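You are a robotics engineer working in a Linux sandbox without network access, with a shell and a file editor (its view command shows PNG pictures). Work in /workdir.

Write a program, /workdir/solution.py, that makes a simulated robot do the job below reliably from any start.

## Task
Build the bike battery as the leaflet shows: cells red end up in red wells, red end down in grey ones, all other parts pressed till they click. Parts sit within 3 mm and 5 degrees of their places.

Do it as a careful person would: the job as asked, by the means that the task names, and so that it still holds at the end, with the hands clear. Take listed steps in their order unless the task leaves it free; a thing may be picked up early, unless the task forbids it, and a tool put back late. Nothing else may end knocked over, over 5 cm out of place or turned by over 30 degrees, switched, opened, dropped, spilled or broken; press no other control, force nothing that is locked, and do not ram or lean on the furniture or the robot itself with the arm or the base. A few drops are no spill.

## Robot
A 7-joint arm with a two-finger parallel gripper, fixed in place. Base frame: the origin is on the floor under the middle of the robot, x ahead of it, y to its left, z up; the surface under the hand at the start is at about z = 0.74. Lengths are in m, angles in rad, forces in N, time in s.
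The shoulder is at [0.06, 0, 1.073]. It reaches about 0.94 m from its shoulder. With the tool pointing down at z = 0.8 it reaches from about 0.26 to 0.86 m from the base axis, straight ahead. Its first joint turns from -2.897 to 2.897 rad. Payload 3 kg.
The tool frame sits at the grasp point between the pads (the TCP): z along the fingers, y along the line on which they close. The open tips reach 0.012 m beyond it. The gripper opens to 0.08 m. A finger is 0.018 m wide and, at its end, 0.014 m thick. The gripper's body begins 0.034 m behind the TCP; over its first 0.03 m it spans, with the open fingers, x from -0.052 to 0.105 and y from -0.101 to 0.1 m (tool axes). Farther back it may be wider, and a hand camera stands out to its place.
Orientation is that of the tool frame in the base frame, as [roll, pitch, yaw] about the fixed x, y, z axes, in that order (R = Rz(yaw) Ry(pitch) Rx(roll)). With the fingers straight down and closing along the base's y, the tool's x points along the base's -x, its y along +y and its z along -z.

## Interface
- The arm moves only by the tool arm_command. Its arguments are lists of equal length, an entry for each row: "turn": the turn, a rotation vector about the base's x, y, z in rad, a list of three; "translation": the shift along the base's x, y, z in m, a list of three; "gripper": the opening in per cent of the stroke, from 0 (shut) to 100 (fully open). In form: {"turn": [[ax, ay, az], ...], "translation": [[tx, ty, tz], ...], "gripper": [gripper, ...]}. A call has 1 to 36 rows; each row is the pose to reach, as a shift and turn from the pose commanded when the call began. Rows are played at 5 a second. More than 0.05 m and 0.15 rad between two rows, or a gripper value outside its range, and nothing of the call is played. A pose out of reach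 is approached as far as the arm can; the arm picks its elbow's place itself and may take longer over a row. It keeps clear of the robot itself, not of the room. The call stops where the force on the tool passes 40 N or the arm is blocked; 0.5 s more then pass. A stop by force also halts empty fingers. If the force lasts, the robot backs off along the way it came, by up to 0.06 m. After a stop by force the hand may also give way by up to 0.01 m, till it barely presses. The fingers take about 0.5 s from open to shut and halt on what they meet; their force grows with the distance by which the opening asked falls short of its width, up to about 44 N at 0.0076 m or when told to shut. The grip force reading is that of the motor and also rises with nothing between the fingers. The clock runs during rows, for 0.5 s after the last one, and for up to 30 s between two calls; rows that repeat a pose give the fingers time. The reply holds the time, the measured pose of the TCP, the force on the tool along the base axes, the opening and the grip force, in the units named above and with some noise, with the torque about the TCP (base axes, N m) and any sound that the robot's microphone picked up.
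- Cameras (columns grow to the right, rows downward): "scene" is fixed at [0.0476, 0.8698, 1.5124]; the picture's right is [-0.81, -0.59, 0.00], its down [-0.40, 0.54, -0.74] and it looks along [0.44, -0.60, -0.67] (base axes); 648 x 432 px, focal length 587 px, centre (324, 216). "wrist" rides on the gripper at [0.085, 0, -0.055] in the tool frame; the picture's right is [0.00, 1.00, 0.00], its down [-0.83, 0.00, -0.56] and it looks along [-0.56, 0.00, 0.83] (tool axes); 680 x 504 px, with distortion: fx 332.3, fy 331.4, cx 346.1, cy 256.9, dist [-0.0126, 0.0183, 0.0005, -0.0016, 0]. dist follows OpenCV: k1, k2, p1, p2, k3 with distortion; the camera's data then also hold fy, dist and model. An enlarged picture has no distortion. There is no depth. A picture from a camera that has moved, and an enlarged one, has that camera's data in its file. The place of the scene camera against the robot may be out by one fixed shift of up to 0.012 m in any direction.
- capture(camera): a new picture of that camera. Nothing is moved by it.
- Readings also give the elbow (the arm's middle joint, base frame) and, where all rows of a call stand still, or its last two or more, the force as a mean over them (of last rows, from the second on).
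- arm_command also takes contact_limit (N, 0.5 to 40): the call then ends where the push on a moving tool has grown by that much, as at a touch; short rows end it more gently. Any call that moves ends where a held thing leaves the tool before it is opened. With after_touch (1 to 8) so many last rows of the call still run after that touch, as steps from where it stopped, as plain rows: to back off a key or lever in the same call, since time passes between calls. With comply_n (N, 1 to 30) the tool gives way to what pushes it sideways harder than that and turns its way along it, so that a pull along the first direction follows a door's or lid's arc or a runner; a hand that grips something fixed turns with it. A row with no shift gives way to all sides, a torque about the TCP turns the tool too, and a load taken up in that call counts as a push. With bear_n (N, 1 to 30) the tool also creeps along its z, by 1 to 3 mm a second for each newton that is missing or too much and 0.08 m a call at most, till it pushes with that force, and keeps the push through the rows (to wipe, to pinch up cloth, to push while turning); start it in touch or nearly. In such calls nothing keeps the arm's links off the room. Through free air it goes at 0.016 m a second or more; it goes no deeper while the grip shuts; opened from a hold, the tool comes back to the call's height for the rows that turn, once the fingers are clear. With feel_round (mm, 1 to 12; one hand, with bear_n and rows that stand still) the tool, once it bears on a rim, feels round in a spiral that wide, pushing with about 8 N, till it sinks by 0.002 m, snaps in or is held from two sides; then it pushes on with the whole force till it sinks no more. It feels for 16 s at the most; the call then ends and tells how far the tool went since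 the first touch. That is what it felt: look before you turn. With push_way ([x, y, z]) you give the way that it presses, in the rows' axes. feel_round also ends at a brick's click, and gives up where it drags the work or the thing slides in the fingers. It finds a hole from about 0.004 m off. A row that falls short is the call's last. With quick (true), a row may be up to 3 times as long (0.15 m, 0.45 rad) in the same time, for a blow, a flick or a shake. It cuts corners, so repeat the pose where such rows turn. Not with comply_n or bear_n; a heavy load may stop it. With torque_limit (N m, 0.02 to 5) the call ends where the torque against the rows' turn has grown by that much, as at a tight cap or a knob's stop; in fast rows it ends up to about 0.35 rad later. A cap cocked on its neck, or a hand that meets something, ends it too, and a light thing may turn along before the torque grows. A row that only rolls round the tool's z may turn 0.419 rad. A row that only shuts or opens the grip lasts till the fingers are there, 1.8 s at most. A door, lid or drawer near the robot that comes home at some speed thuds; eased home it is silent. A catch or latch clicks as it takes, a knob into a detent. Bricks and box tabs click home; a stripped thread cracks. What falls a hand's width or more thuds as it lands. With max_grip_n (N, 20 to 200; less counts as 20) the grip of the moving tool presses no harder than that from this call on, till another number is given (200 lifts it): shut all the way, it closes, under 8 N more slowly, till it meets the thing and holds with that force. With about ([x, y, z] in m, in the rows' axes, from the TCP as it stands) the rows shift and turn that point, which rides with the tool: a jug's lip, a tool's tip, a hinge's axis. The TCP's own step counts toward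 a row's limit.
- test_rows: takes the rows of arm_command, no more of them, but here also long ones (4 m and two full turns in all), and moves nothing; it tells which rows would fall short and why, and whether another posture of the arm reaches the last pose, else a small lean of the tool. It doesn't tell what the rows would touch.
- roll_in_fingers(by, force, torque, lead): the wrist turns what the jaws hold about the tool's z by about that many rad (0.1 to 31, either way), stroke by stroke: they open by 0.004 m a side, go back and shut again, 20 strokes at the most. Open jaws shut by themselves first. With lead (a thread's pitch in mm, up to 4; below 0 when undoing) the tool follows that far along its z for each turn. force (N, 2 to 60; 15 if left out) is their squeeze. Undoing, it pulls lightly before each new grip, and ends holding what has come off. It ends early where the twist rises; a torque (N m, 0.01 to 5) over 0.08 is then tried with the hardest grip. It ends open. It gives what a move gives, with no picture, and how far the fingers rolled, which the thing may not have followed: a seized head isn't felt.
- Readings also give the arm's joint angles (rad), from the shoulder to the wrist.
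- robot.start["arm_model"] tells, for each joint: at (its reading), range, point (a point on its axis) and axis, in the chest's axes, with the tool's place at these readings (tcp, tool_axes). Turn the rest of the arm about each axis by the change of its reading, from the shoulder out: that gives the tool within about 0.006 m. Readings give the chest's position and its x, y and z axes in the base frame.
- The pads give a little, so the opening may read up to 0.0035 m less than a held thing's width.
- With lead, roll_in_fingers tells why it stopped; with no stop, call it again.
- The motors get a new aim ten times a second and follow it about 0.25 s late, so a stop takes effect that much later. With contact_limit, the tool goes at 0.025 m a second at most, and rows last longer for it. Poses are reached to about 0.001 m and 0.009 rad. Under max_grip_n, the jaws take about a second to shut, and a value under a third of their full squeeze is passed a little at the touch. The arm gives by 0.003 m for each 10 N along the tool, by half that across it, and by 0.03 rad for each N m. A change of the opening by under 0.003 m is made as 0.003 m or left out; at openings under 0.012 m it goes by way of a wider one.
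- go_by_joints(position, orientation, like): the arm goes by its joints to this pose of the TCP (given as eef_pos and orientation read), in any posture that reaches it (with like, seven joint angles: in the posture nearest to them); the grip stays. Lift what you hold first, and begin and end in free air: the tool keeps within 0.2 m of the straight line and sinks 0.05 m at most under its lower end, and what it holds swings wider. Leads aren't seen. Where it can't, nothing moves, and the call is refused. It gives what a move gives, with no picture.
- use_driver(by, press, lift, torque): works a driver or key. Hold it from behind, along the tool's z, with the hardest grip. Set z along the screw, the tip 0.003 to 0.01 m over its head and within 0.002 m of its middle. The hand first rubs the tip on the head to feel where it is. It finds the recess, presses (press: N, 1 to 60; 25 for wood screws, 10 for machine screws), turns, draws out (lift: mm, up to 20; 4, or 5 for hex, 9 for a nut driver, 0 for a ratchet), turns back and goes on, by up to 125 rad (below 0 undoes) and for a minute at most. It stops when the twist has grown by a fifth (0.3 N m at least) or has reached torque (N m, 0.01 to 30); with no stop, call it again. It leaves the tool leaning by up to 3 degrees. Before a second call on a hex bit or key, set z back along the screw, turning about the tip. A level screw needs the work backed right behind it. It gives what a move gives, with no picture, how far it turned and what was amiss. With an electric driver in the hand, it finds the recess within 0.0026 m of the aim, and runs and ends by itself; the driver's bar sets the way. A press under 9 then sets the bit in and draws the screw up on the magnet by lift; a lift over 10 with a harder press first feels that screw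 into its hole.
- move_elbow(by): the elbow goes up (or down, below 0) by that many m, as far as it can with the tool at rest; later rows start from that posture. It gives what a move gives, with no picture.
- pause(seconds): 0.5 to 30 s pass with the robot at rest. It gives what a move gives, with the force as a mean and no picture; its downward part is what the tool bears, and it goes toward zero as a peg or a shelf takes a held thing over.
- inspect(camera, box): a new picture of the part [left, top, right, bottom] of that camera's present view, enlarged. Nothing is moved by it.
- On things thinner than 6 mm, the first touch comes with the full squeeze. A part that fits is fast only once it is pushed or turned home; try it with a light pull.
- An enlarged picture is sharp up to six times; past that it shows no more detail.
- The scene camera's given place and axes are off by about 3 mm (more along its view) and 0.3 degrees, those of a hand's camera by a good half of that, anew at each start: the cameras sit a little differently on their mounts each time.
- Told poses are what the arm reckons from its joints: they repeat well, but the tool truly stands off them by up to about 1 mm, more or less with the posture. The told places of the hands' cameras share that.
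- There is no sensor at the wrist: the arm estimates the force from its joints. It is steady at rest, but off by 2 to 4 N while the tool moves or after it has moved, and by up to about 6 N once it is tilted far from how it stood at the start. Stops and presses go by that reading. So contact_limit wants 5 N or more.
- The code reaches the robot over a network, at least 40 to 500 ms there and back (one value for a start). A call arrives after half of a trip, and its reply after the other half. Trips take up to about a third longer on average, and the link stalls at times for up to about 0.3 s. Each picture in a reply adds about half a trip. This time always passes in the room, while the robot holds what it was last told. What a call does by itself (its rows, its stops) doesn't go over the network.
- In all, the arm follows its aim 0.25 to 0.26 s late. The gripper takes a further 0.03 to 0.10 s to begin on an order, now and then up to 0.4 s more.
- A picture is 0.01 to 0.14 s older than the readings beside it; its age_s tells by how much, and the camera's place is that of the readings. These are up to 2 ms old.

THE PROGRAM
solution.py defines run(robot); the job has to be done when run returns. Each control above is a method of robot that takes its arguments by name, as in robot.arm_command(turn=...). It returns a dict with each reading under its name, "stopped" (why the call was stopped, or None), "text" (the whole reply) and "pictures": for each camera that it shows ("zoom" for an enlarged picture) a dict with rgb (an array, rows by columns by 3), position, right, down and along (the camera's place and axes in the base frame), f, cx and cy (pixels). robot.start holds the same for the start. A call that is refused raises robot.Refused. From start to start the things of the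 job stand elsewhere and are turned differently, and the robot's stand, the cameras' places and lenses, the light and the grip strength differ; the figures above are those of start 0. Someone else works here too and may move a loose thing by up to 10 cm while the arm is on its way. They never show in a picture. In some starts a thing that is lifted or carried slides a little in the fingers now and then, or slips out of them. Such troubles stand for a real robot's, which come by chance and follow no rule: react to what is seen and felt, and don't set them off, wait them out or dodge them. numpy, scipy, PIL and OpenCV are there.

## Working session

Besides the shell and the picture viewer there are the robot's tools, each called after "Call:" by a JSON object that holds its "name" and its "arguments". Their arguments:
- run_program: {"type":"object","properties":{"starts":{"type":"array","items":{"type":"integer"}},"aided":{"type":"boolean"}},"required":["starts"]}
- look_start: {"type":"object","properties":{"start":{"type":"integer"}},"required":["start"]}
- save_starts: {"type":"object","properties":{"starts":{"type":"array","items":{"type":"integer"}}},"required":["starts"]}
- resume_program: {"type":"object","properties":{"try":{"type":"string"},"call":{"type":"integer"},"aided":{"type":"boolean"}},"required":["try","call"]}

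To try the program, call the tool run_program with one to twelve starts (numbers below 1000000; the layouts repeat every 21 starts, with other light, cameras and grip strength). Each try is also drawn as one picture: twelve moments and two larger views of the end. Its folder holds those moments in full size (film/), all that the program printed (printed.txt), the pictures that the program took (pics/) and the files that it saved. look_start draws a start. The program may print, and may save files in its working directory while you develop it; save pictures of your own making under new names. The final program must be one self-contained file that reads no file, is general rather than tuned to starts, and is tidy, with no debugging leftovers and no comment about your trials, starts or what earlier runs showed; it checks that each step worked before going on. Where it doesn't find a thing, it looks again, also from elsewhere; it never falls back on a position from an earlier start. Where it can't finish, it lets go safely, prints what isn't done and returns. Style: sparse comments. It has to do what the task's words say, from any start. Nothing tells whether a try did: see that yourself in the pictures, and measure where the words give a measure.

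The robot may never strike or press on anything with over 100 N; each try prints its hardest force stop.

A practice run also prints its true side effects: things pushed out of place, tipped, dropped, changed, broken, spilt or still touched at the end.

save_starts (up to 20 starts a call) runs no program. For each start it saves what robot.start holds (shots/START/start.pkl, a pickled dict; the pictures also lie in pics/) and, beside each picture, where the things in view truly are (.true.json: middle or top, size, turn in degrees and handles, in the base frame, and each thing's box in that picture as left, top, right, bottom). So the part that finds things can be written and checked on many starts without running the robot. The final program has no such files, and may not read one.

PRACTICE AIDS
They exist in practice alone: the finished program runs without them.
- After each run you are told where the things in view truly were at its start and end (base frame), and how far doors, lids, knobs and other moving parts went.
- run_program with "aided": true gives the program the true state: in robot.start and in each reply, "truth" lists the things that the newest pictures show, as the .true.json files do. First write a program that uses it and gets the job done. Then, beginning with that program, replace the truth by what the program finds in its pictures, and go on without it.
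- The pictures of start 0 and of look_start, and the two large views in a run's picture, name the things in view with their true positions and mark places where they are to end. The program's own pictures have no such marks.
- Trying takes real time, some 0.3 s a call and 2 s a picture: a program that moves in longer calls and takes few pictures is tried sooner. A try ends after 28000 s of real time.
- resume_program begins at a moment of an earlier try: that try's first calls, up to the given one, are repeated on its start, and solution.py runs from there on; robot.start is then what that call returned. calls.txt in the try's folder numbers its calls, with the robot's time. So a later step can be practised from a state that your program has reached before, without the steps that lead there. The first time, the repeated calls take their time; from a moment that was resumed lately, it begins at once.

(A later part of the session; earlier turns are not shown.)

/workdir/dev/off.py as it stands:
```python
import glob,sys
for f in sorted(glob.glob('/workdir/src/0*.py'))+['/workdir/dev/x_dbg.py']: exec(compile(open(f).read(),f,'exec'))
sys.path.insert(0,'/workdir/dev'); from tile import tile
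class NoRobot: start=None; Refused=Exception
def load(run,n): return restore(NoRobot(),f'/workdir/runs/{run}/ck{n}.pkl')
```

```bash
cd /workdir && cat src/07_find.py; cat dev/x_dbg.py dev/x1.py dev/lg.sh dev/res.sh
```

```text
# ---------------------------------------------------------------- finding things

FLAT = (0.02, 0.02, 0, 0, 0, 0.3)
LOOSE = (0.02, 0.02, 0.01, 0.2, 0.2, 0.3)
HEIGHTS = np.array([0, 4, 8, 12, 18, 24, 31, 38, 45, 52, 59, 66, 72, 78, 84, 90]) * MM


class Hull:
    """A grid over the table that tells how well each place shows a colour (0 to 255) in the views that see it."""
    STEP = 3 * MM

    def __init__(self, views, origin, low, high, least=2):
        self.views, self.origin = views, origin @ shift(low)
        self.shape = (np.ceil((np.array(high) - low) / self.STEP).astype(int) + 1)[::-1]
        self.least = least
        self.look_past(())
        self.top = cv2.erode(self.table(), np.ones((7, 7), np.uint8))

    def look_past(self, others):
        self.free = [view.free(others) for view in self.views]
        self.count = self.total(self.free)
        self.count[self.count < self.least] = np.iinfo(np.uint16).max
        self.volumes = {}

    def total(self, images):
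        """The sum over the views of what their images hold at each place."""
        total = np.zeros(self.shape, np.uint16)
        for view, image in zip(self.views, images):
            P = view.K @ (inv(view.T) @ self.origin)[:3] * (self.STEP, self.STEP, self.STEP, 1)
            ahead = np.add.outer(P[2, 1] * np.arange(self.shape[1]), P[2, 0] * np.arange(self.shape[2])) + P[2, 3] > 0.05
            for k, layer in enumerate(total):
                layer += ahead * cv2.warpPerspective(image, np.c_[P[:, :2], P[:, 2] * k + P[:, 3]], layer.shape[::-1],
                                                     flags=cv2.INTER_LINEAR | cv2.WARP_INVERSE_MAP)
        return total

    def of(self, colour):
        if colour not in self.volumes:
            total = self.total(view.score(colour) * free for view, free in zip(self.views, self.free))
            self.volumes[colour] = np.minimum(total // self.count, 255).astype(np.uint8)
        return self.volumes[colour]

    def mean(self, colour, places, points):
        """The mean score of the points, set down at each of the places (x, y in grid steps)."""
        steps = np.round(points / self.STEP).astype(int)
        steps = steps[steps[:, 2] < self.shape[0]]
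        x, y = (np.clip(places[:, k, None] + steps[:, k], 0, self.shape[2 - k] - 1) for k in (0, 1))
        return self.of(colour)[np.maximum(steps[:, 2], 0), y, x].mean(1) / 255

    def table(self):
        """The table top as a mask, with all that stands on it."""
        bare = cv2.morphologyEx((self.of("table")[0] > 153).astype(np.uint8), cv2.MORPH_OPEN, np.ones((9, 9), np.uint8))
        outlines = cv2.findContours(bare, cv2.RETR_EXTERNAL, cv2.CHAIN_APPROX_SIMPLE)[0]
        large = [o for o in outlines if cv2.contourArea(o) * self.STEP ** 2 > 0.02]
        return cv2.fillConvexPoly(0 * bare, cv2.convexHull(np.vstack(large)), 1) if large else 0 * bare + 1

    def over_table(self, point):
        x, y = np.round(apply(inv(self.origin), point)[:2] / self.STEP).astype(int)
        return 0 <= y < self.shape[1] and 0 <= x < self.shape[2] and self.top[max(y - 4, 0):y + 5, max(x - 4, 0):x + 5].any()

    def places(self, kind, corners, supports):
        """Grid places that show a thing's colour at the height of its corners, and have something near to bear it."""
        stride = int(round(kind.grain / self.STEP))
        bottom = corners[:, 2].min()
        low, high = (int(max(z, 0) / self.STEP + 0.5) for z in (bottom, corners[:, 2].max()))
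        shown = cv2.dilate(self.of(kind.sign)[low:high + 1].max(0), np.ones((2 * stride + 3,) * 2, np.uint8)) * self.top
        places = np.argwhere(shown[::stride, ::stride] > 115)[:, ::-1] * stride
        if bottom < 0.013:
            return places
        below = apply(self.origin, np.c_[places * self.STEP, np.full(len(places), bottom - 0.004)])
        high_enough = supports.some(supports.highest() > self.origin[2, 3] + bottom - 0.004)
        return places[high_enough.distance(below).min(1, initial=1) < kind.radius]

    def search(self, kind, rests, supports):
        """Likely poses of a kind of thing, the best first, with their scores."""
        found = [np.zeros((0, 6))]
        heights = HEIGHTS if kind.radius < 0.05 else [0, 0.024] if kind is COVER and rests is kind.rests else [0]
        for (number, rest), height in itertools.product(enumerate(rests), heights):
            eyes = apply(inv(rest), np.array([Z + 0.7 * heading(a * DEG) for a in (45, 135, 225, 315)]))
            marks = {colour: apply(rest, points[np.any([kind.showing(colour, eye) for eye in eyes], 0)]) + height * Z
                     for colour, points in kind.marks.items() if colour not in PLAIN}
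            marks = {colour: points for colour, points in marks.items() if len(points)}
            corners = apply(rest, kind.points) + height * Z
            places = self.places(kind, corners, supports)
            if not len(places) or max(m[:, 2].mean() for m in marks.values()) > 0.1 > kind.radius:
                continue
            inner, outer = rim(corners, kind.grain)
            count = 1 if kind.round and abs(rest[2, 2]) > 0.99 else int(2 * np.pi * kind.radius / (1.6 * kind.grain)) + 1
            for yaw in np.arange(count) * 2 * np.pi / count:
                R = turn(Z * yaw)
                score = 0.4 * self.mean(kind.colour, places, apply(R, inner)) - 0.6 * self.mean(kind.colour, places, apply(R, outer))
                at, score = places[score > 0], score[score > 0] - 0.03 * (height > 0) - 0.05 * (number >= len(kind.stable))
                for colour, points in marks.items():
                    score += (0.6 if colour == kind.colour else 0.4) * self.mean(colour, at, apply(R, points))
                found.append(np.c_[score, at, np.tile([height, yaw, number], (len(at), 1))][score > 0.3])
        found = np.vstack(found)
        found = found[np.argsort(-found[:, 0])]
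        while len(found):
            score, x, y, height, yaw, number = found[0]
            yield score, self.origin @ shift(x * self.STEP, y * self.STEP, height) @ turn(Z * yaw) @ rests[int(number)]
            close = np.linalg.norm((found[:, 1:4] - (x, y, height)) * (self.STEP, self.STEP, 0.6), axis=1) < 0.45 * kind.radius
            found = found[~(close & (found[:, 5] == number) & (np.cos(found[:, 4] - yaw) > 0.5))]


def rim(corners, grain):
    """Points just inside and just outside a thing's outline as seen from above."""
    ring = corners[cv2.convexHull((corners[:, :2] / MM).astype(np.float32), returnPoints=False)[:, 0]]
    ring[:, 2] = [corners[np.linalg.norm(corners[:, :2] - p[:2], axis=1) < MM, 2].mean() for p in ring]
    ring = np.vstack([ring, ring[0]])
    ends = np.r_[0, np.cumsum(np.linalg.norm(np.diff(ring[:, :2], axis=0), axis=1))]
    at = (np.arange(28) + 0.5) / 28 * ends[-1]
    points = np.stack([np.interp(at, ends, c) for c in ring.T], 1)
    side = np.diff(ring, axis=0)[np.searchsorted(ends, at) - 1]
    out = np.c_[side[:, 1], -side[:, 0], 0 * at] / np.linalg.norm(side[:, :2], axis=1)[:, None]
    return points - out * grain * 0.8, points + out * grain * 1.6


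def likeness(views, kind, T, others=(), instead=None):
    """How well the views show a thing's colours, or another one instead, where it is taken to be; nan if none sees it."""
    scores = []
    for view in views:
        for colour, marks in kind.marks.items():
            points = apply(T, marks)
            pixels = view.project(points)
            seen = view.inside(pixels, 1) & ~covered(view, points, others) & kind.showing(colour, apply(inv(T), view.T[:3, 3]))
            if not seen.any():
                continue
            shown = view.at(pixels[seen])
            if colour == "metal" and not instead:
                ring = apply(T, kind.middle) + 1.4 * kind.radius * CIRCLE
                ground = np.median(view.at(view.project(ring)), 0)
                contrast = np.abs(shown - ground).max(1) + np.abs(np.ptp(shown - ground, axis=1))
                scores += list(ramp(contrast / ground.max(), 0.1, 0.3))
            else:
                scores += list(colour_score(shown, instead or colour))
    return np.mean(scores) if len(scores) >= 8 else np.nan


def shapes(things, near, but=None):
    """The things round a place that may hide it."""
    return [(t.kind.solids, t.T) for t in things if t is not but and np.linalg.norm(t.middle() - near) < t.kind.radius + 0.15]


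def judged(views, thing, others):
    """A thing fitted to the views, with how well it agrees with them."""
    kind = thing.kind
    reaches = np.geomspace(2 * kind.grain, 2 * MM, 5)
    T, share = fit(views, kind.solids, thing.T, FLAT, reaches, others)
    found = [(share if thing.level else 0.75 * share, T)]
    if kind not in FURNITURE:
        T, share = fit(views, kind.solids, T, LOOSE, reaches[[1, 2, 3, 4, 4]], others)
        found.append((0.8 * share, T))
    if kind is BOARD:
        found = [(share * (0.8 + np.nan_to_num(likeness(views, BOARD_BAND, T, others + [(kind.solids[1:], T)]))), T) for share, T in found]
    return max(((share * np.nan_to_num(likeness(views, kind, T, others)), T) for share, T in found), key=lambda r: r[0])


def variants(kind, T, doubtful):
    """Poses that are easily taken for this one: the body in the same place but facing another way, or a little aside."""
    if kind not in (COVER, FUSE, BOARD):
        return []
    body = 18 * MM * Z if kind is BOARD else kind.solids[0].middle
    rest = kind.rests[int(kind is not FUSE and abs(T[2, 2]) < 0.7)]
    yaw = np.arctan2(-T[0, 1], T[1, 1]) if abs(T[2, 1]) < 0.7 else np.arctan2(-T[0, 0], T[1, 0])
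    turned = [pose((turn(Z * (yaw + a * DEG)) @ rest)[:3, :3]) for a in (0, 90, 180, 270)]
    found = [shift(apply(T, body)) @ R @ shift(-body) for R in turned]
    if doubtful:
        found += [T @ shift(k * kind.radius * axis) for axis in (X, Y, Z) for k in (-0.35, -0.18, 0.18, 0.35)]
        found += [T @ shift(body) @ turn(axis * a * DEG) @ shift(-body) for axis in (X, Y, Z) for a in (-25, 25, 180)]
        found += [T @ shift(body) @ turn(Y * a * DEG) @ shift(-body) for a in (-150, -90, 90, 150) if kind is COVER]
    return found


def levelled(thing, table, things):
    """Sets a thing square on what it stands on, if it is nearly so."""
    thing.level = thing.kind in FURNITURE
    if thing.level:
        return thing
    up = thing.T[2, :3]
    axis = thing.T[:3, np.abs(up).argmax()] * np.sign(up[np.abs(up).argmax()])
    if thing.kind.round and abs(up[2]) < 0.5:
        axis = unit(Z - thing.T[:3, 2] * up[2])
    middle = thing.middle()
    T = shift(middle) @ turn(np.cross(axis, Z)) @ shift(-middle) @ thing.T
    floors = [(table, 5 * MM)]
    for other in things:
        boxes = other.boxes()
        under = boxes.some(boxes.distance(middle[None] * (1, 1, 0) + table * Z)[0] < MM)
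        if len(under.middle) and other.kind in (CASE, TRAY, STAND):
            floors = [(under.highest().max(), 3 * MM)]
            if abs(up[2]) > 0.9 and (thing.kind, other.kind) in SOCKETS:
                floors.append((table + SOCKETS[thing.kind, other.kind] * MM, 11 * MM))
    bottom = apply(T, thing.kind.points)[:, 2].min()
    floor = min((z for z, play in floors if abs(bottom - z) < play), key=lambda z: abs(bottom - z), default=None)
    thing.level = floor is not None and axis[2] > np.cos(8 * DEG)
    if thing.level:
        thing.T = shift(0, 0, floor - bottom) @ T
    return thing


def hunches(hull, kind, known, supports):
    """Poses that the search would miss: the board in its stand or leaning anywhere, or a single part loose in its own place."""
    found = [max((t.T @ shift(x * MM, 0, 8 * MM) for x in (-31.5, 31.5)), key=lambda T: np.nan_to_num(likeness(hull.views, kind, T)))
             for t in known if kind is BOARD and t.kind is STAND]
    if kind is BOARD and any(t.placed for t in known):
        found += [T @ flip for _, T in itertools.islice(hull.search(BOARD_BAND, BOARD_BAND.rests, supports), 3)
                  for flip in (np.eye(4), shift(2 * BOARD_BAND.middle) @ turn(X * np.pi))]
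    if kind in (BOARD, FUSE, CAP, COVER) and any(t.placed for t in known):
        home = next(p for p in places(known[0].T) if p.kind is kind)
        found += [shift(0, 0, up) @ home.T for up in np.linspace(MM, home.entry + 2 * MM, 4)]
        found += [home.T @ kind.resting(turn(X * a * DEG), 5 * MM) for a in (-90, -70, -45, 45, 70, 90) if kind is BOARD]
    return found


def locate(hull, kind, count, known):
    """Up to so many things of a kind, apart from the known things. The bulky cover is first sought flat on the table."""
    found = sought(hull, kind, count, known, kind.stable) if kind is COVER else []
    if not any(merit > 0.6 for merit, _ in found):
        found += sought(hull, kind, count, known, kind.rests)
    return [thing for _, thing in sorted(found, key=lambda f: -f[0])[:count]]


def sought(hull, kind, count, known, rests):
    """Things that the views bear out, each with its merit."""
    def settled(T):
        return levelled(Thing(kind, T), hull.origin[2, 3], known)

    def possible(T, play):
        body = COVER_WALLS if kind is COVER else kind.boxes
        return body.at(T).gaps(unsocketed if abs(T[2, 2]) > 0.75 else obstacles).min() > -play - kind.grain

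    def best_of(poses):
        return max((r for T in poses for r in [judged(hull.views, settled(T), others)] if possible(r[1], 6 * MM)),
                   key=lambda r: r[0], default=(0, None))

    supports = Boxes.join(t.boxes() for t in known if t.kind is not LEAFLET)
    guesses = [(np.inf, T) for T in hunches(hull, kind, known, supports)]
    guesses += itertools.islice(hull.search(kind, rests, supports), 60 * count + 160)
    found = []
    for _ in range(count + 9):
        things = known + [thing for _, thing in found]
        obstacles = Boxes.join(t.boxes() for t in things)
        unsocketed = Boxes.join(t.boxes() for t in things if (kind, t.kind) not in SOCKETS)
        guesses = [(score, T) for score, T in guesses if score == np.inf or possible(T, 4 * MM)]
        if not guesses or sum(merit > (0.6 if kind is COVER else 0.5) for merit, _ in found) >= count:
            break
        middle = apply(guesses[0][1], kind.middle)
        near = [np.linalg.norm(apply(T, kind.middle) - middle) < 0.5 * kind.radius for _, T in guesses]
        top = max((score for (score, _), n in zip(guesses, near) if n and score < np.inf), default=0)
        rivals = [T for (score, T), n in zip(guesses, near) if n and score >= top - 0.16][:14]
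        guesses = [g for g, n in zip(guesses, near) if not n]
        others = shapes(things, middle)
        merit, T = best_of(rivals)
        if T is None:
            continue
        for _ in range(5):
            better = best_of(variants(kind, T, 0.15 < merit < 0.7))
            if better[0] < merit + 0.02:
                break
            merit, T = better
        middle = apply(T, kind.middle)
        if (merit > (0.33 if kind is COVER else 0.2) and (kind is LEAFLET or hull.over_table(middle))
                and all(np.linalg.norm(middle - t.middle()) > 0.009 for _, t in found)
                and likeness(hull.views, kind, T, others, kind.sign) > 0.004):
            found.append((merit, settled(T)))
        LOG.append((kind.name, top, len(rivals), merit, T))
    return found


LOG = []


def find_case(view, table):
    """The case, by the chequer of its red wells."""
    centre = view.on_level([view.c], table)[0]
    hull = Hull([view], shift(centre), (-0.5, -0.5, 0.033), (0.5, 0.5, 0.033), 1)
    red = cv2.blur(hull.of("red")[0] / np.float32(255), (7, 7))
    best = []
    for yaw in np.arange(0, 360, 6) * DEG:
        R = turn(Z * yaw)
        at = [np.roll(red, -np.round(apply(R, np.array([x, y, 0]) * MM)[:2] / hull.STEP).astype(int), (1, 0)) for x, y, _ in WELLS]
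        reds = np.array([a for a, w in zip(at, WELLS) if w[2]])
        score = reds.min(0) + reds.mean(0) - 2 * np.mean([a for a, w in zip(at, WELLS) if not w[2]], 0)
        j, i = np.unravel_index(score.argmax(), score.shape)
        best.append((score[j, i], hull.origin @ shift(i * hull.STEP, j * hull.STEP, -0.033) @ R))
    score, T = max(best, key=lambda b: b[0])
    if score < 0.4:
        return None
    T, share = fit([view], CASE.solids, T, (0.02, 0.02, 0, 0, 0, 0.2), np.array([7, 5, 3, 3, 2]) * MM)
    return T if share > 0.35 else None


def calibrate(views, T):
    """Fits the camera's seat on the hand and the case's pose together."""
    correction, total = np.eye(4), np.zeros(12)
    slack = np.array([0.02, 0.02, 0.02, 0, 0, 0.1] + [0.003] * 3 + [0.005] * 3)
    share = 0
    for solids, reach in [(CASE.solids, r * MM) for r in (7, 5, 4, 3)] + [(RIMS, r * MM) for r in (3, 2.5, 2, 2)]:
        seen = [(v, m) for v in views for m in [measure(v, solids, T, (), reach)] if m]

        def misses(x):
            moved, seat = nudged(T, x[:6]), nudged(correction, x[6:])
            return np.concatenate([((v.project(apply(moved, m[0]), v.told @ seat) * m[1]).sum(1) - m[2]) * m[4] for v, m in seen])

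        weights = np.concatenate([m[3] for _, m in seen])
        x, left = solve(misses, weights, slack, total, reach / 3)
        T, correction, total = nudged(T, x[:6]), nudged(correction, x[6:]), total + x
        for view in views:
            view.T = view.told @ correction
        share = np.mean((weights > 0.2) & (np.abs(left) < 0.8 * MM))
    return T, correction, share


import pickle, time, os, re
np.set_printoptions(precision=2, suppress=True, linewidth=220)
KINDS={k.name:k for k in (CASE,CELL,BRIDGE,BOARD,FUSE,CAP,COVER,TRAY,STAND,LEAFLET)}
DBG={'job':None,'calls':0,'verbose':True}
def d6(A,B):
    return np.r_[(A[:3,3]-B[:3,3])/MM, turn_of(A@inv(B))/DEG]
def record(tag,thing,view):
    job=DBG['job']; r=job.room
    v={k:x for k,x in vars(view).items() if k not in('rgb','scores','hidden')}
    v['png']=cv2.imencode('.png',(view.rgb*255).round().astype(np.uint8))[1]
    with open('fits.pkl','ab') as f:
        pickle.dump(dict(tag=tag,n=DBG['calls'],view=v,index=r.things.index(thing),things=[(t.kind.name,{k:x for k,x in vars(t).items() if k!='kind'}) for t in r.things],
            in_hand=r.in_hand,gripped=job.eyes.gripped,case=job.eyes.case,table=r.table,edges=r.edges),f)
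def note(tag,*a):
    job=DBG['job']; n=DBG['calls']
    if tag in('wide','close','hand','case','audit'): record(tag,a[0],a[4])
    if tag in('wide','close'): print(f'  [{n}] {tag} {a[0].kind.name} moved {d6(a[1],a[0].T)} share {a[2]:.2f} like {a[3]:.2f}')
    elif tag=='audit': print(f'  [{n}] audit {d6(a[1],a[0].T)} share {a[2]:.2f} right {a[3]:.2f} wrong {a[5]:.2f}')
    elif tag=='hand':
        print(f'  [{n}] hand moved {d6(a[1],job.eyes.gripped)} share {a[2]:.2f} like {a[3]:.2f}')
    elif tag=='way':
        with open('ways.pkl','ab') as f: pickle.dump((n,job.room.held is not None,job.arm.reply['time'])+a,f)
        if not a[2] or a[0]>1: print(f'  [{n}] way',a[:3])
    elif tag=='case': print(f'  [{n}] case {d6(a[1],job.eyes.case)} share {a[2]:.2f}')
    elif tag=='plan':
        f=lambda h:f't{np.degrees(np.arccos(-h.tool[2,2].clip(-1,1))):.0f}o{(h.opening-h.grip.width)/2/MM:.0f}'
        print(f'[{n}] t={job.arm.reply["time"]:.0f} PLAN {a[0]} {a[1]:.1f} w{a[2].grip.width/MM:.0f} {f(a[2])}>{f(a[3])} home={a[3].home} from {apply(inv(job.eyes.case),a[2].T[:3,3])/MM}')
    else: print(f'  [{n}]',tag,*a)
class Proxy:
    def __init__(s,r): s.r=r; s.start=r.start; s.Refused=r.Refused; s.last=None
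    def __getattr__(s,name):
        f=getattr(s.r,name)
        def g(**k):
            DBG['calls']+=1
            r=f(**k)
            if 'eef_pos' in r:
                extra=[l for l in r['text'].split('\n') if not re.match(r'(time|eef_pos|orientation|wrist_force|torque|gripper_width|gripper_force|joint angles|elbow|chest|mean force|mean torque|joints allow)',l) and l.strip()]
                opts={a:b for a,b in k.items() if a not in('turn','translation','gripper','position','orientation','like')}
                if extra or r['stopped'] or (opts and 'contact_limit' not in opts) or name!='arm_command':
                    job=DBG['job']; p=np.array(r['eef_pos'])
                    if job.eyes.case is not None: p=apply(inv(job.eyes.case),p)
                    print(f'    [{DBG["calls"]}] {name} {opts} at {p/MM} F {np.array(r["wrist_force"])} w {r["gripper_width"]/MM:.1f} | {" ".join(extra).replace("the force on the tool changed by as much as was asked; the commanded pose now lies on the","touch")[:260]}')
            return r
        return g
def checkpoint(job):
    a,r=job.arm,job.room
    st=dict(kin=vars(a.kin),arm={k:v for k,v in vars(a).items() if k not in('robot','kin','reply','lens')},lens={k:v for k,v in vars(a.lens).items() if k!='rgb'},
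        room={k:v for k,v in vars(r).items() if k in('table','edges','surface','in_hand')},walls=[vars(w) for w in r.walls],
        things=[(t.kind.name,{k:v for k,v in vars(t).items() if k!='kind'}) for t in r.things],held=r.things.index(r.held) if r.held else None,
        eyes={k:v for k,v in vars(job.eyes).items() if k not in('room','arm')},hands={k:v for k,v in vars(job.hands).items() if isinstance(v,(int,float,np.ndarray))},
        filled=[r.things.index(p.thing) if p.thing else None for p in job.places],failed=job.planner.failed,calls=DBG['calls'])
    pickle.dump(st,open(f'ck{DBG["calls"]}.pkl','wb'))
def restore(robot,path):
    st=pickle.load(open(path,'rb')); job=Job.__new__(Job); a=Arm.__new__(Arm); a.kin=Kinematics.__new__(Kinematics); vars(a.kin).update(st['kin']); vars(a).update(st['arm'])
    a.lens=View.__new__(View); vars(a.lens).update(st['lens']); a.robot=Proxy(robot); a.reply={'time':0}
    job.arm=a; r=job.room=Room(a); vars(r).update(st['room']); r.walls=[Boxes(**w) for w in st['walls']]
    for n,v in st['things']:
        t=Thing(KINDS[n],None); vars(t).update(v); r.things.append(t)
    r.held=None if st['held'] is None else r.things[st['held']]
    job.planner=Planner(r); job.eyes=Eyes(r); vars(job.eyes).update(st['eyes']); job.hands=Hands(r,job.eyes,job.planner); vars(job.hands).update(st['hands'])
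    job.places=places(job.eyes.case); job.setbacks=(Trouble,robot.Refused); job.planner.failed=st.get('failed',[])
    for p,k in zip(job.places,st['filled']): p.thing=None if k is None else r.things[k]
    DBG['job']=job; DBG['calls']=st['calls']
    return job
def fresh(robot):
    job=DBG['job']=Job(Proxy(robot))
    job.retry(job.eyes.begin); job.places=places(job.eyes.case)
    print('case',job.eyes.case[:3,3]/MM,d6(job.arm.correction,np.eye(4)),len(job.room.things))
    return job
def run(robot):
    import io,contextlib,traceback
    log=open('log.txt','w',buffering=1)
    with contextlib.redirect_stdout(log):
        try:
            job=begin(robot)
            job.build()
            checkpoint(job)
        except Exception:
            traceback.print_exc(file=log)
        DBG['job'].finish()
    L=open('log.txt').read().split('\n')
    print('\n'.join(l[:125] for l in L if re.search('Setback|review|Error|Trouble|stranger|DROP|Not done|is built',l) and 'raise' not in l and '(dropped)' not in l)[-1300:])
begin=fresh
#!/bin/sh
# run from to
awk -v a=$2 -v b=$3 '{ if (match($0,/\[[0-9]+\]/)) n=substr($0,RSTART+1,RLENGTH-2)+0; if (n>=a && n<=b) print }' /workdir/runs/$1/log.txt | grep -v "stops so far: [0-9]*, the hardest at [0-9]* N$" | grep -v "go_by_joints {} at.*| $" | sed 's/stops so far: [0-9]*, the hardest at [0-9]* N//; s/touch row.s line, as far along as the tool got/touch/; s/arm_command //' | cut -c1-${4:-190}
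#!/bin/sh
# res.sh RUN CALL SURVEY_FIRST [extra files]
cd /workdir; printf "RESUME='$1'; CALL=$2; SURVEY_FIRST=$3\n" > /tmp/res.py; shift 3; ./build.sh dev/x_dbg.py dev/x1.py dev/x7.py /tmp/res.py "$@"
```

```bash
cd /workdir && ls runs | tail -5 && ./dev/lg.sh 044_start82 500 530 220; sed -n 505,516p runs/044_start82/calls.txt | cut -c1-400; ls runs/044_start82/pics | head -80 | tr '\n' ' '
```

```text
042_start80
042_start81
042_start82
043_start77
044_start82
[502] t=974 PLAN snatch 0.9 w36 t20o8>t20o8 home=False from [ 1.69  1.25 51.53]
  [504] wide cell moved [ 1.43 -1.84 -0.73 -0.64 -0.13  0.22] share 0.59 like nan
  [506] close cell moved [ 0.62 -1.28 -0.66 -0.67 -0.33 -0.  ] share 0.59 like nan
  [508] down [-0.73 -0.7  -0.4   0.33 -0.02 -0.15]
  [511] grip 18.2 49.2
  [513] search 0.07 0.09 [-0.44  0.05  3.41 -0.03 -0.15 -0.02]
  [513] search 0.07 0.08 [ 0.83  0.07  0.81 -0.03  1.49 -0.02]
  [513] hand moved [ 0.17 -0.19  0.15  0.03  0.11  0.03] share 0.07 like 0.04
  [515] search 0.1 0.13 [ 1.07  0.24  1.28 -0.04  0.79 -0.03]
  [515] search 0.1 0.13 [ 1.07  0.24  1.28 -0.04  0.79 -0.03]
  [515] hand moved [ 0.23 -0.18  0.18  0.04  0.18  0.04] share 0.10 like 0.04
505 1008.8 s arm_command
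506 1008.9 s inspect
507 1009.8 s arm_command
508 1011.6 s arm_command
509 1012.4 s arm_command
510 1013.3 s arm_command
511 1014.7 s arm_command
512 1016.5 s arm_command
513 1016.6 s inspect
514 1019.1 s arm_command
515 1019.3 s inspect
516 1026.0 s arm_command
1002_zoom.json 1002_zoom.png 1003_wrist.json 1003_wrist.png 1010_zoom.json 1010_zoom.png 1017_wrist.json 1017_wrist.png 1019_zoom.json 1019_zoom.png 1027_zoom.json 1027_zoom.png 1029_zoom.json 1029_zoom.png 1030_wrist.json 1030_wrist.png 1036_zoom.json 1036_zoom.png 1037_wrist.json 1037_wrist.png 1044_zoom.json 1044_zoom.png 1045_wrist.json 1045_wrist.png 1052_zoom.json 1052_zoom.png 1053_wrist.json 1053_wrist.png 1060_zoom.json 1060_zoom.png 1066_wrist.json 1066_wrist.png 1068_zoom.json 1068_zoom.png 1075_zoom.json 1075_zoom.png 1077_zoom.json 1077_zoom.png 1078_wrist.json 1078_wrist.png 1084_zoom.json 1084_zoom.png 1085_wrist.json 1085_wrist.png 1093_zoom.json 1093_zoom.png 1094_wrist.json 1094_wrist.png 1101_zoom.json 1101_zoom.png 1102_wrist.json 1102_wrist.png 1109_zoom.json 1109_zoom.png 1115_wrist.json 1115_wrist.png 1117_zoom.json 1117_zoom.png 1124_zoom.json 1124_zoom.png 1126_zoom.json 1126_zoom.png 1127_wrist.json 1127_wrist.png 1134_zoom.json 1134_zoom.png 1135_wrist.json 1135_wrist.png 1142_zoom.json 1142_zoom.png 1143_wrist.json 1143_wrist.png 1150_zoom.json 1150_zoom.png 1151_wrist.json 1151_wrist.png 1159_zoom.json 1159_zoom.png 1165_wrist.json 1165_wrist.png 
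```

```bash
cd /workdir && ./dev/lg.sh 044_start82 440 640 200 | head -120; cat dev/show.py
```

```text
[471] t=899 PLAN snatch 0.8 w44 t0o8>t0o8 home=False from [-0.67 -3.29 41.36]
  [473] wide cell moved [-0.33 -2.02  0.28  0.36 -0.42 -0.48] share 0.39 like 0.78
  [475] close cell moved [-2.27  0.55  0.64  2.08  1.8   0.47] share 0.28 like 0.56
  [477] down [ 0.15 -0.04 -0.09  0.06 -0.01  0.17]
  [478] grip 0.0 36.6
Setback: the cell was not gripped.
[502] t=974 PLAN snatch 0.9 w36 t20o8>t20o8 home=False from [ 1.69  1.25 51.53]
  [504] wide cell moved [ 1.43 -1.84 -0.73 -0.64 -0.13  0.22] share 0.59 like nan
  [506] close cell moved [ 0.62 -1.28 -0.66 -0.67 -0.33 -0.  ] share 0.59 like nan
  [508] down [-0.73 -0.7  -0.4   0.33 -0.02 -0.15]
  [511] grip 18.2 49.2
  [513] search 0.07 0.09 [-0.44  0.05  3.41 -0.03 -0.15 -0.02]
  [513] search 0.07 0.08 [ 0.83  0.07  0.81 -0.03  1.49 -0.02]
  [513] hand moved [ 0.17 -0.19  0.15  0.03  0.11  0.03] share 0.07 like 0.04
  [515] search 0.1 0.13 [ 1.07  0.24  1.28 -0.04  0.79 -0.03]
  [515] search 0.1 0.13 [ 1.07  0.24  1.28 -0.04  0.79 -0.03]
  [515] hand moved [ 0.23 -0.18  0.18  0.04  0.18  0.04] share 0.10 like 0.04
[543] t=1066 PLAN a cell, red end down 6.7 w18 t15o8>t15o8 home=False from [146.46  25.51   9.15]
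  [545] wide cell moved [-0.49 -0.39  0.02 -0.    0.    0.1 ] share 0.99 like 0.94
  [547] close cell moved [ 0.12  0.1   0.11  0.    0.   -0.14] share 0.99 like 0.96
  [549] down [ 0.09  0.07 -0.    0.2  -0.01 -0.01]
  [550] grip 17.0 49.3
  [552] search 0.7 0.76 [-2.38  0.35  2.56 -0.06 -3.33  0.09]
  [552] hand moved [ 0.42 -0.09  0.13  0.03 -0.21 -0.11] share 0.70 like 0.80
  [557] hand moved [ 0.39  0.    0.17  0.03 -0.21 -0.14] share 0.83 like 0.88
    [559] {'contact_limit': 5} at [157.87  80.92  15.87] F [-0.4 -0.2  0.7] w 17.0 | stopped in row 8: touch
[561] t=1122 PLAN a cell, red end down 1.9 w18 t45o8>t45o5 home=True from [168.34  62.77   9.15]
  [563] wide cell moved [-0.71  0.11  0.03  0.   -0.    0.7 ] share 0.95 like 0.97
  [565] close cell moved [ 0.23 -0.   -0.01 -0.    0.   -0.43] share 0.86 like 0.97
  [567] down [-0.38 -0.07  0.18 -0.04  0.15  0.15]
  [570] grip 17.3 49.7
  [572] search 0.79 0.9 [ 0.01 -0.28  0.68  0.14  0.65 -0.13]
  [572] hand moved [ 0.39 -0.31 -0.15  0.14  0.05 -0.12] share 0.79 like 0.95
  [574] search 0.72 0.7 [ 0.58 -0.33 -0.21  0.12 -1.16 -0.09]
  [574] hand moved [ 0.4  -0.33  0.01  0.11  0.   -0.08] share 0.72 like 0.93
  [575] case [-0.79  0.04 -0.02  0.    0.   -0.13] share 0.37
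    [579] {'contact_limit': 7} at [21.67 56.48 68.77] F [ 0.8 -1.1  0.7] w 17.3 | stopped in row 12: touch
  [579] touch [ 0.29 -0.46  1.48  0.25  0.19  0.01] [ 0.8 -1.1  0.7]
  [582] audit [-0.96  0.43  1.   -0.27 -0.9   0.  ] share 0.47 right 0.88 wrong 0.28
[582] t=1150 PLAN a bridge 0.0 w12 t0o8>t0o8 home=True from [  -8.5  -266.06    0.  ]
  [584] wide bridge moved [-0.35 -0.23 -0.03  0.    0.   -0.23] share 0.52 like 0.44
  [586] close bridge moved [-0.26  0.19 -0.1   0.    0.    0.07] share 0.99 like 0.80
  [588] down [ 0.07  0.88  0.4   0.01  0.3  -0.05]
  [591] grip 11.0 49.1
  [593] hand moved [ 0.19  0.16 -0.09 -0.09  0.12  0.06] share 1.00 like 0.96
  [595] hand moved [ 0.21  0.16 -0.07 -0.1   0.09  0.08] share 0.99 like 1.00
  [596] case [ 0.16  0.04 -0.05  0.    0.   -0.12] share 0.44
    [598] {'contact_limit': 7} at [  0.8  -51.72 105.67] F [-0.7 -1.8  3.7] w 11.0 | stopped in row 3: touch
  [598] touch [ 0.66 -0.33  9.39 -0.09 -0.02  0.1 ] [-0.7 -1.8  3.7]
  [601] hand moved [ 0.19  0.34 -0.04 -0.23  0.11  0.17] share 1.00 like 1.00
  [602] case [ 0.12  0.02 -0.01  0.    0.    0.01] share 0.43
    [606] {'contact_limit': 7} at [  0.8  -49.32 105.87] F [ 0.  -1.  -0.4] w 11.0 | stopped in row 3: touch
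  [606] touch [ 0.47  0.13  9.51  0.06 -0.29  0.28] [ 0.  -1.  -0.4]
  [609] hand moved [ 0.16  0.38 -0.01 -0.25  0.11  0.18] share 1.00 like 1.00
  [610] case [ 0.26  0.05 -0.08  0.    0.    0.02] share 0.44
    [614] {'contact_limit': 7} at [  0.9  -53.82 105.87] F [-0.2 -0.8  1.3] w 11.0 | stopped in row 3: touch
  [614] touch [ 0.38 -0.38  9.56  0.18 -0.27  0.26] [-0.2 -0.8  1.3]
  [617] hand moved [ 0.15  0.38 -0.   -0.25  0.11  0.18] share 0.99 like 0.99
  [618] case [ 0.05  0.05 -0.1   0.    0.    0.01] share 0.44
    [622] {'contact_limit': 7} at [  1.2  -51.52 105.67] F [-0.1 -0.3  1.4] w 11.0 | stopped in row 3: touch
  [622] touch [ 0.91 -0.06  9.37  0.29  0.13  0.15] [-0.1 -0.3  1.4]
[623] t=1193 PLAN again 3.0 w12 t0o8>t0o8 home=False from [  -7.1  -287.07    0.  ]
  [625] search 0.04 0.98 [ 0.28  0.11  3.09 -0.02  0.22  0.  ]
  [625] hand moved [0. 0. 0. 0. 0. 0.] share 0.98 like 1.00
[625] t=1227 PLAN again 3.0 w12 t0o8>t0o8 home=False from [  -7.1  -287.07    0.  ]
  [627] hand moved [-0.01  0.02  0.03 -0.    0.   -0.  ] share 0.99 like 0.99
    [629] {'contact_limit': 5} at [  -7.04 -286.52   26.47] F [ 0.4 -1.2  0.5] w 11.0 | stopped in row 7: touch
[631] t=1265 PLAN a bridge 0.0 w12 t0o8>t0o8 home=True from [  -7.62 -286.4     0.  ]
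  [633] wide bridge moved [-0.1  -0.06  0.    0.    0.   -0.01] share 1.00 like 0.99
  [635] close bridge moved [-0.33  0.1  -0.1  -0.   -0.    0.05] share 1.00 like 0.96
  [637] down [-0.42 -0.23  0.06 -0.06  0.18 -0.03]
  [640] grip 11.0 49.2
exec(open('/workdir/dev/rec.py').read())
ims=[]
for a in sys.argv[2:]:
    run,ns=a.split(':'); run=run if '_' in run else run.replace('.','_start').zfill(3)
    for o in records(run,None,None,[int(n) for n in ns.split(',')]):
        NOTES.clear(); k=o.thing.kind
        try:
            if o.tag=='hand': T0=o.view.hand@o.eyes.gripped; o.eyes.in_hand(o.view); T=o.view.hand@o.room.in_hand; S=k.solids
            elif o.tag=='case': T0=o.eyes.case; o.eyes.case_in(o.view); T=NOTES[-1][2]; S=LANDMARKS
            else: T0=o.thing.T; S=k.solids; o.eyes.confirm(o.view,o.thing,(6,4,3,2) if o.tag=='wide' else (3,2,1.2,.8)); T=o.thing.T
        except Trouble: T=NOTES[-1][2]
        ims.append(draw(o.view,[(S,T0,(255,0,255)),(S,T,(0,255,0))],f'{run[:3]}.{run[9:]} {o.n} {o.tag}'))
c=int(sys.argv[1]); w=min(680,1800//c); tile(ims,c,size=(w,w*504//680))
```

```bash
cd /workdir && export OMP_NUM_THREADS=1 OPENBLAS_NUM_THREADS=1 && python dev/show.py 3 044.82:473,475,504,506,513,515 2>&1 | tail -3
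```

```text
(no output)
```

View /workdir/v/a.png

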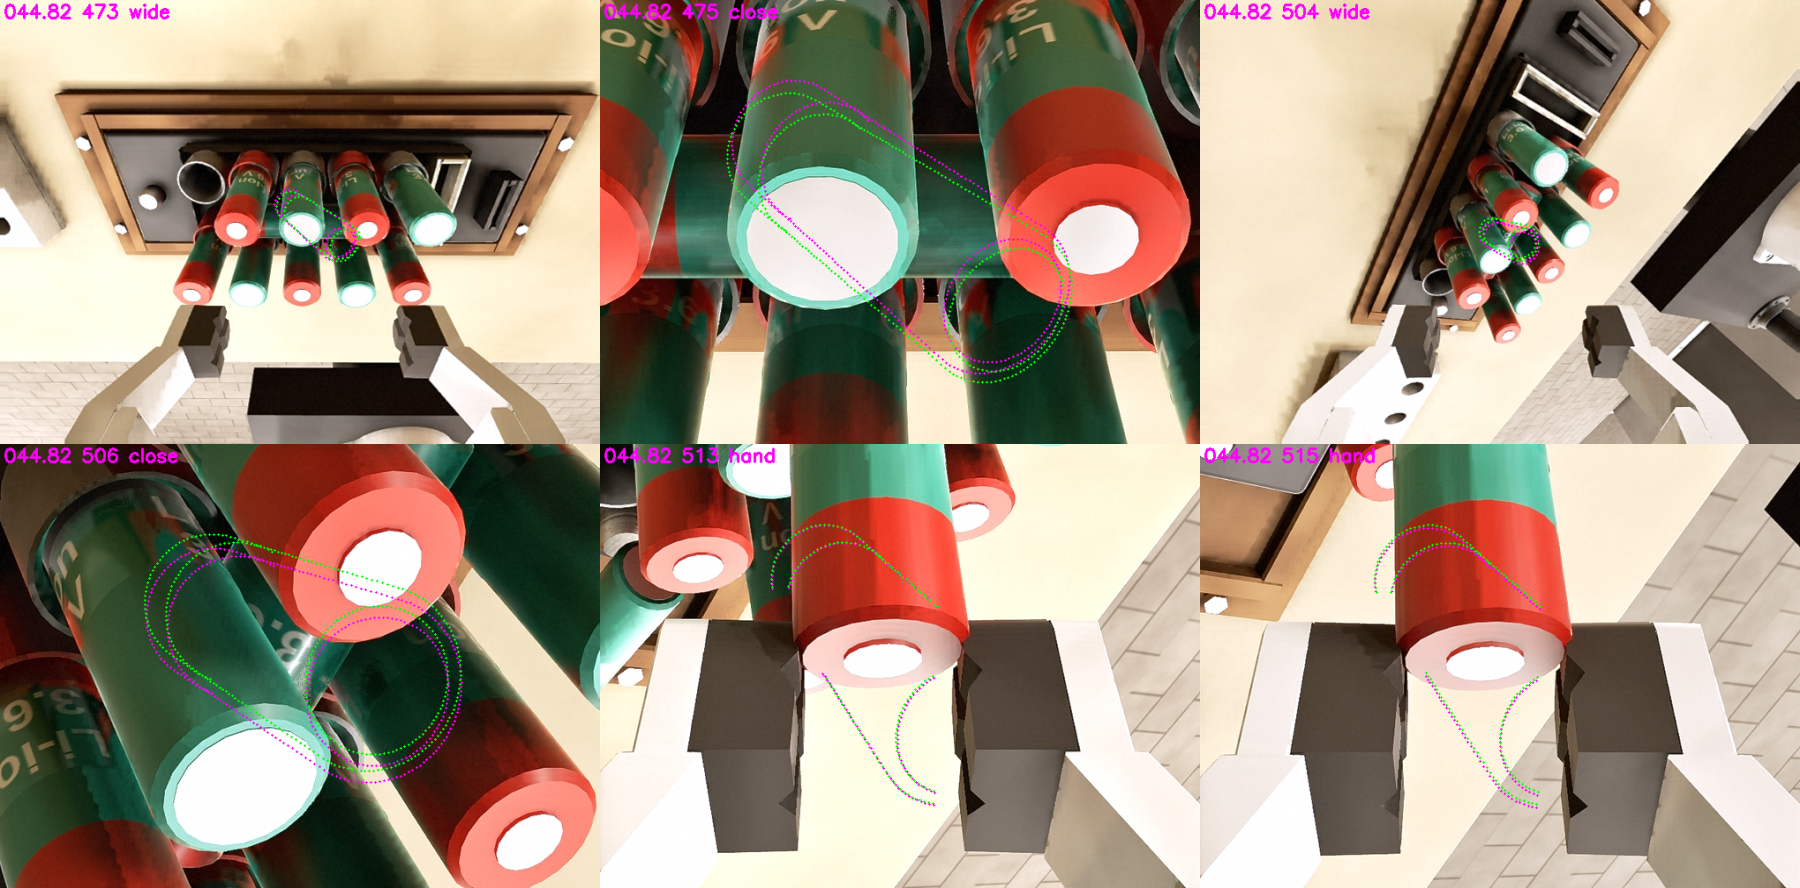

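```bash
cd /workdir && cat dev/resurvey.py dev/x7.py dev/t5.py; sed -n 1,110p src/03_body.py; ls runs/044_start82/*.pkl | head -20; ./dev/lg.sh 044_start82 380 472 160 | tail -30
```

```text
exec(open('/workdir/dev/end.py').read().split("if __name__")[0])
ims=[]
for a in sys.argv[1:]:
    run,kind,*n=a.split(':'); run=run.replace('.','_start'); n=int(n[0]) if n else lastck(run); job=load(run,n)
    V=views_of(run,job,n-24,n)[-8:]; job.eyes.tour=lambda o=0:[]; LOG.clear(); t0=time.time(); job.eyes.survey(V)
    print(run,n,len(job.room.things),f'{time.time()-t0:.0f}s')
    for l in LOG:
        if kind in l[0]: print('   ',l[0],f'{l[1]:.2f} {l[2]} {l[3]:.2f}',apply(inv(job.eyes.case),apply(l[4],KINDS[l[0]].middle))/MM,l[4][2,:3])
    for t in job.room.things:
        if kind in t.kind.name and t.kind in GRIPS and not t.placed: ims+=crops(V,t.middle(),0.08,[t])
tile(ims,6,size=(260,260))
def begin(robot):
    job=restore(robot,f'/workdir/runs/{RESUME}/ck{CALL}.pkl')
    was=job.arm.T
    job.arm.read(robot.start)
    print('resumed, off by',d6(job.arm.T,was))
    job.arm.aim=job.arm.T
    if SURVEY_FIRST: job.recover()
    return job
exec(open('/workdir/dev/end.py').read().split("if __name__")[0])
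for run,kind,n in (('042_start77',CAP,622),('042_start77',CAP,683),('042_start82',CELL,380),('042_start82',CELL,447)):
    job=load(run,n); room=job.room
    thing=min((t for t in room.things if t.kind is kind and not t.placed),key=lambda t:np.linalg.norm(t.middle()-job.eyes.case[:3,3]))
    t0=time.time(); h=job.planner.snatch(thing); print(run,f'{time.time()-t0:.0f}s')
    if h: print(round(h.cost,1),round(h.grip.cost,1),h.grip.width,h.opening,(inv(job.eyes.case)@h.tool)[:3].round(3).tolist())
# ---------------------------------------------------------------- the robot's body

class Boxes:
    """Turned boxes, each with the margin that it wants round it."""

    def __init__(self, middle, axes, half, margin):
        self.middle, self.axes, self.half, self.margin = middle, axes, half, margin

    @staticmethod
    def spanning(*spans, margin=0.0):
        """From (x0, x1, y0, y1, z0, z1) in mm."""
        s = np.array(spans, float).reshape(-1, 3, 2) * MM
        return Boxes(s.mean(2), np.tile(np.eye(3), (len(s), 1, 1)), np.abs(s[..., 1] - s[..., 0]) / 2,
                     np.full(len(s), margin * MM))

    @staticmethod
    def join(many):
        many = list(many) or [Boxes.spanning()]
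        return Boxes(*(np.concatenate([getattr(b, k) for b in many]) for k in ("middle", "axes", "half", "margin")))

    def some(self, which):
        return Boxes(self.middle[which], self.axes[which], self.half[which], self.margin[which])

    def at(self, poses):
        T = np.reshape(poses, (-1, 4, 4))
        middle = np.einsum("nij,kj->nki", T[:, :3, :3], self.middle) + T[:, None, :3, 3]
        return Boxes(middle.reshape(-1, 3), (T[:, None, :3, :3] @ self.axes).reshape(-1, 3, 3),
                     np.tile(self.half, (len(T), 1)), np.tile(self.margin, len(T)))

    def corners(self):
        signs = np.array(list(itertools.product((-1, 1), repeat=3)))
        return self.middle[:, None] + (signs * self.half[:, None]) @ self.axes.swapaxes(1, 2)

    def lowest(self):
        return self.middle[:, 2] - (np.abs(self.axes[:, 2]) * self.half).sum(1)

    def highest(self):
        return self.middle[:, 2] + (np.abs(self.axes[:, 2]) * self.half).sum(1)

    def distance(self, points):
        local = np.einsum("nkj,kji->nki", points[:, None] - self.middle, self.axes)
        return np.linalg.norm(np.maximum(np.abs(local) - self.half, 0), axis=2)

    def gaps(self, other, enough=0.04):
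        """For each box, a lower bound of its distance from the other boxes, less the margins."""
        result = np.full(len(self.middle), enough)
        margins = self.margin[:, None] + other.margin
        bound = other.distance(self.middle) - np.linalg.norm(self.half, axis=1)[:, None] - margins
        i, j = np.nonzero(bound < enough)
        if len(i):
            a, b = self.axes[i].swapaxes(1, 2), other.axes[j].swapaxes(1, 2)
            ways = np.concatenate([a, b, np.cross(a[:, :, None], b[:, None]).reshape(-1, 9, 3)], 1)
            length = np.linalg.norm(ways, axis=2)
            gap = (np.abs(ways @ (self.middle[i] - other.middle[j])[..., None])
                   - np.abs(ways @ self.axes[i]) @ self.half[i, :, None]
                   - np.abs(ways @ other.axes[j]) @ other.half[j, :, None])[..., 0]
            gap = np.where(length > 1e-3, gap / np.maximum(length, 1e-3), -1).max(1)
            np.minimum.at(result, i, gap - margins[i, j])
        return result


STROKE = 0.08
MOUNT = frame(np.array([-0.827, 0, -0.562]), [-0.562, 0, 0.827], [0.085, 0, -0.055])
PALM = Boxes.join([
    Boxes.spanning((-22, 22, -102, 102, -65, -35), (-32, 32, -102, 102, -105, -65), (-53, -20, -15, 15, -85, -46),
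                   (30, 80, -6, 6, -102, -70), margin=3),
    Boxes.spanning((-14, 14, -15, 15, -28, 1), margin=3).at(MOUNT @ shift(0, 0, 0.002)),
    Boxes.spanning((-47, 47, -47, 47, -160, -100), (-36, 36, -105, 105, -160, -105), margin=5)])
WRIST = Boxes.spanning((-140, 20, -50, 50, -85, 55), (-50, 52, -50, 50, -30, 30), margin=8)
FOREARM = Boxes.spanning((-55, 55, -60, 130, -200, 25), (-28, 28, -60, 130, 25, 55), (-60, 60, -60, 60, -420, -200), margin=10)


def finger_boxes(low, high=None):
    """The room that the fingers take at an opening, or between two openings."""
    a, b = low / 2 / MM, (low if high is None else high) / 2 / MM
    steps = ((7.5, 0, 15, -8, 12), (9.5, 0, 15, -8, 9.5), (10.5, 3, 21, -16, -8), (12, 8, 27, -36, -16))
    return Boxes.spanning(*[(-x, x, s * (a + y0), s * (b + y1), z0, z1) for s in (-1, 1) for x, y0, y1, z0, z1 in steps],
                          margin=0.5)


def finger_solids(opening):
    w = opening / 2 / MM
    tip = [(x, y, z) for x in (-10, 10) for y in (-1.5, 16) for z in (-9, 11.5)]
    shank = [(x, y, z) for x in (-12, 12) for y, z in ((6, -8), (16, -8), (28, -24), (28, -40), (10, -40), (10, -24))]
    return [Solid((np.array(p) + (0, w, 0)) * (1, s, 1) * MM) for s in (-1, 1) for p in (tip, shank)]


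def spins(axis, angles):
    i, j = (axis + 1) % 3, (axis + 2) % 3
    R = np.zeros(np.shape(angles) + (3, 3))
    R[..., axis, axis] = 1
    R[..., i, i] = R[..., j, j] = np.cos(angles)
    R[..., j, i] = np.sin(angles)
    R[..., i, j] = -R[..., j, i]
    return R


class Kinematics:
    """Forward and inverse kinematics of the arm, with its lengths taken from the robot's own model."""

    def __init__(self, start):
        model = start["arm_model"]
        self.low, self.high = np.array(model["range"]).T
        T, points = np.eye(4), []
        for at, point, axis in zip(model["at"], np.array(model["point"]), np.array(model["axis"])):
            points.append(apply(T, point))
            T = T @ shift(point) @ turn(-at * unit(axis)) @ shift(-point)
        flat = np.array([1, 0, 1])
        self.shoulder = points[0] + np.round(start["chest position"], 3)
        self.upper = (points[3] - points[1]) * flat
runs/044_start82/ck1006.pkl
runs/044_start82/ck1054.pkl
runs/044_start82/ck1103.pkl
runs/044_start82/ck1147.pkl
runs/044_start82/ck1179.pkl
runs/044_start82/ck1226.pkl
runs/044_start82/ck1272.pkl
runs/044_start82/ck1317.pkl
runs/044_start82/ck1364.pkl
runs/044_start82/ck1412.pkl
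runs/044_start82/ck1461.pkl
runs/044_start82/ck403.pkl
runs/044_start82/ck427.pkl
runs/044_start82/ck448.pkl
runs/044_start82/ck471.pkl
runs/044_start82/ck502.pkl
runs/044_start82/ck543.pkl
runs/044_start82/ck561.pkl
runs/044_start82/ck582.pkl
runs/044_start82/ck631.pkl
[403] t=731 PLAN a cell, red end down 1.2 w18 t0o8>t0o3 home=True from [ 34.45 335.82  36.5 ]
  [409] wide cell moved [-0.53  0.26 -0.02  0.    0.    0.  ] share 0.81 like 0.92
  [411] close cell moved [0.24 0.13 0.05 0.   0.   0.  ] share 0.93 like 0.94
  [413] down [ 0.14  0.28 -0.36 -0.01  0.25  0.07]
  [415] grip 18.2 49.4
  [417] hand moved [ 0.1   0.22 -0.38 -0.2   0.18  0.  ] share 0.82 like 0.88
  [419] hand moved [ 0.1   0.13 -0.42 -0.18  0.23  0.  ] share 0.82 like 0.89
  [420] case [0.   0.   0.02 0.   0.   0.01] share 0.82
    [424] {'contact_limit': 7} at [-18.82  25.77  71.57] F [-0.8  0.1  1.3] w 18.2 | stopped in row 12: touch
  [424] touch [-0.   -0.29  0.73 -0.12  0.35  0.04] [-0.8  0.1  1.3]
  [427] audit [-0.13  0.23  0.15 -0.1   0.02  0.  ] share 0.84 right 0.81 wrong 0.00
Setback: no way was found to put a cell, red end down in its place.
Setback: no way was found to put a cell, red end down in its place.
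[471] t=899 PLAN snatch 0.8 w44 t0o8>t0o8 home=False from [-0.67 -3.29 41.36]
```

```bash
cd /workdir && export OMP_NUM_THREADS=1 OPENBLAS_NUM_THREADS=1 && cp -r src /tmp/src_bak7 && cat dev/end.py dev/ed.py | head -60 && python dev/resurvey.py 044.82:cell:448 044.82:cell:471 044.82:cell:502 2>&1 | tail -40
```

```text
exec(open('/workdir/dev/off.py').read())
import os,json
def lastck(run): return max(int(re.findall(r'ck(\d+)',f)[0]) for f in glob.glob(f'/workdir/runs/{run}/ck*.pkl'))
def views_of(run,job,lo,hi,kinds=('wrist',)):
    V=[]; calls=[int(l.split()[0]) for l in open(f'/workdir/runs/{run}/calls.txt') if re.search('capture|inspect',l)]
    files=[f for f in sorted(glob.glob(f'/workdir/runs/{run}/pics/*.json'),key=lambda f:int(os.path.basename(f).split('_')[0])) if '/000_' not in f and 'true' not in f]
    for n,f in zip(calls[::-1],files[::-1]):
        if lo<=n<=hi and any(k in os.path.basename(f) for k in kinds):
            d=json.load(open(f)); d['rgb']=cv2.imread(f[:-4]+'png')[...,::-1]; v=View(d,job.arm.gains); v.width=0.08; v.n=n; V.insert(0,job.arm.corrected(v))
    return V
def crops(S,p,r,things=(),n=6,size=260):
    row=[]
    for v in S:
        u=v.project(p[None])[0]
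        if v.inside(u,0) and not covered(v,p[None])[0]:
            im=(v.rgb[...,::-1]*255).astype(np.uint8); w=int(2*r*v.f[0]/v.depth(p)); k=size/w
            im=cv2.warpAffine(im,np.array([[k,0,size/2-k*u[0]],[0,k,size/2-k*u[1]]]),(size,size),flags=cv2.INTER_CUBIC)
            for t in things:
                pts,_,_=outline(v,t.kind.solids,t.T,(),3)
                for q in v.project(apply(t.T,pts)): cv2.circle(im,tuple(np.int32((q-u)*k+size/2)),1,(255,0,255),-1)
            row.append(im)
    return (row+[np.zeros((size,size,3),np.uint8)]*n)[:n]
if __name__=='__main__':
    ims=[]
    for a in sys.argv[1:]:
        run,kind,*n=a.split(':'); run=run.replace('.','_start'); n=int(n[0]) if n else lastck(run); job=load(run,n)
        V=views_of(run,job,n-22,n)
        for t in job.room.things:
            if kind in t.kind.name and t.kind in GRIPS and not t.placed:
                print(run,n,t.kind.name,apply(inv(job.eyes.case),t.middle())/MM,t.T[2,:3],t.level); ims+=crops(V,t.middle(),0.08,[t])
    tile(ims,6,size=(260,260))
def sub(path, a, b, n=1):
    path='/workdir/src/'+[f for f in __import__('os').listdir('/workdir/src') if f.startswith(path)][0] if len(path)==2 else path
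    s=open(path).read(); assert s.count(a)>=1, (path,a); open(path,'w').write(s.replace(a,b) if n==0 else s.replace(a,b,n))
044_start82 448 23 63s
    cell 0.41 4 0.33 [-0.5   0.37 44.13] [-0.46  0.02 -0.89]
    cell 0.39 1 0.13 [11.45  5.99 81.86] [-1.    0.   -0.07]
    cell 0.36 1 0.26 [ 4.   12.97 53.23] [-0.44 -0.   -0.9 ]
044_start82 471 23 62s
    cell 0.42 5 0.32 [-0.67 -3.29 41.36] [-0.45 -0.06 -0.89]
    cell 0.31 1 0.18 [ 4.08 13.49 56.01] [-0.45  0.   -0.89]
    cell 0.30 1 0.11 [ 9.15  6.7  77.03] [-0.75  0.05 -0.66]
044_start82 502 23 56s
    cell 0.45 5 0.31 [-2.87 -4.39 30.18] [-0.44  0.02 -0.9 ]
    cell 0.36 2 0.33 [ 1.69  1.25 51.53] [-0.48  0.07 -0.87]
```

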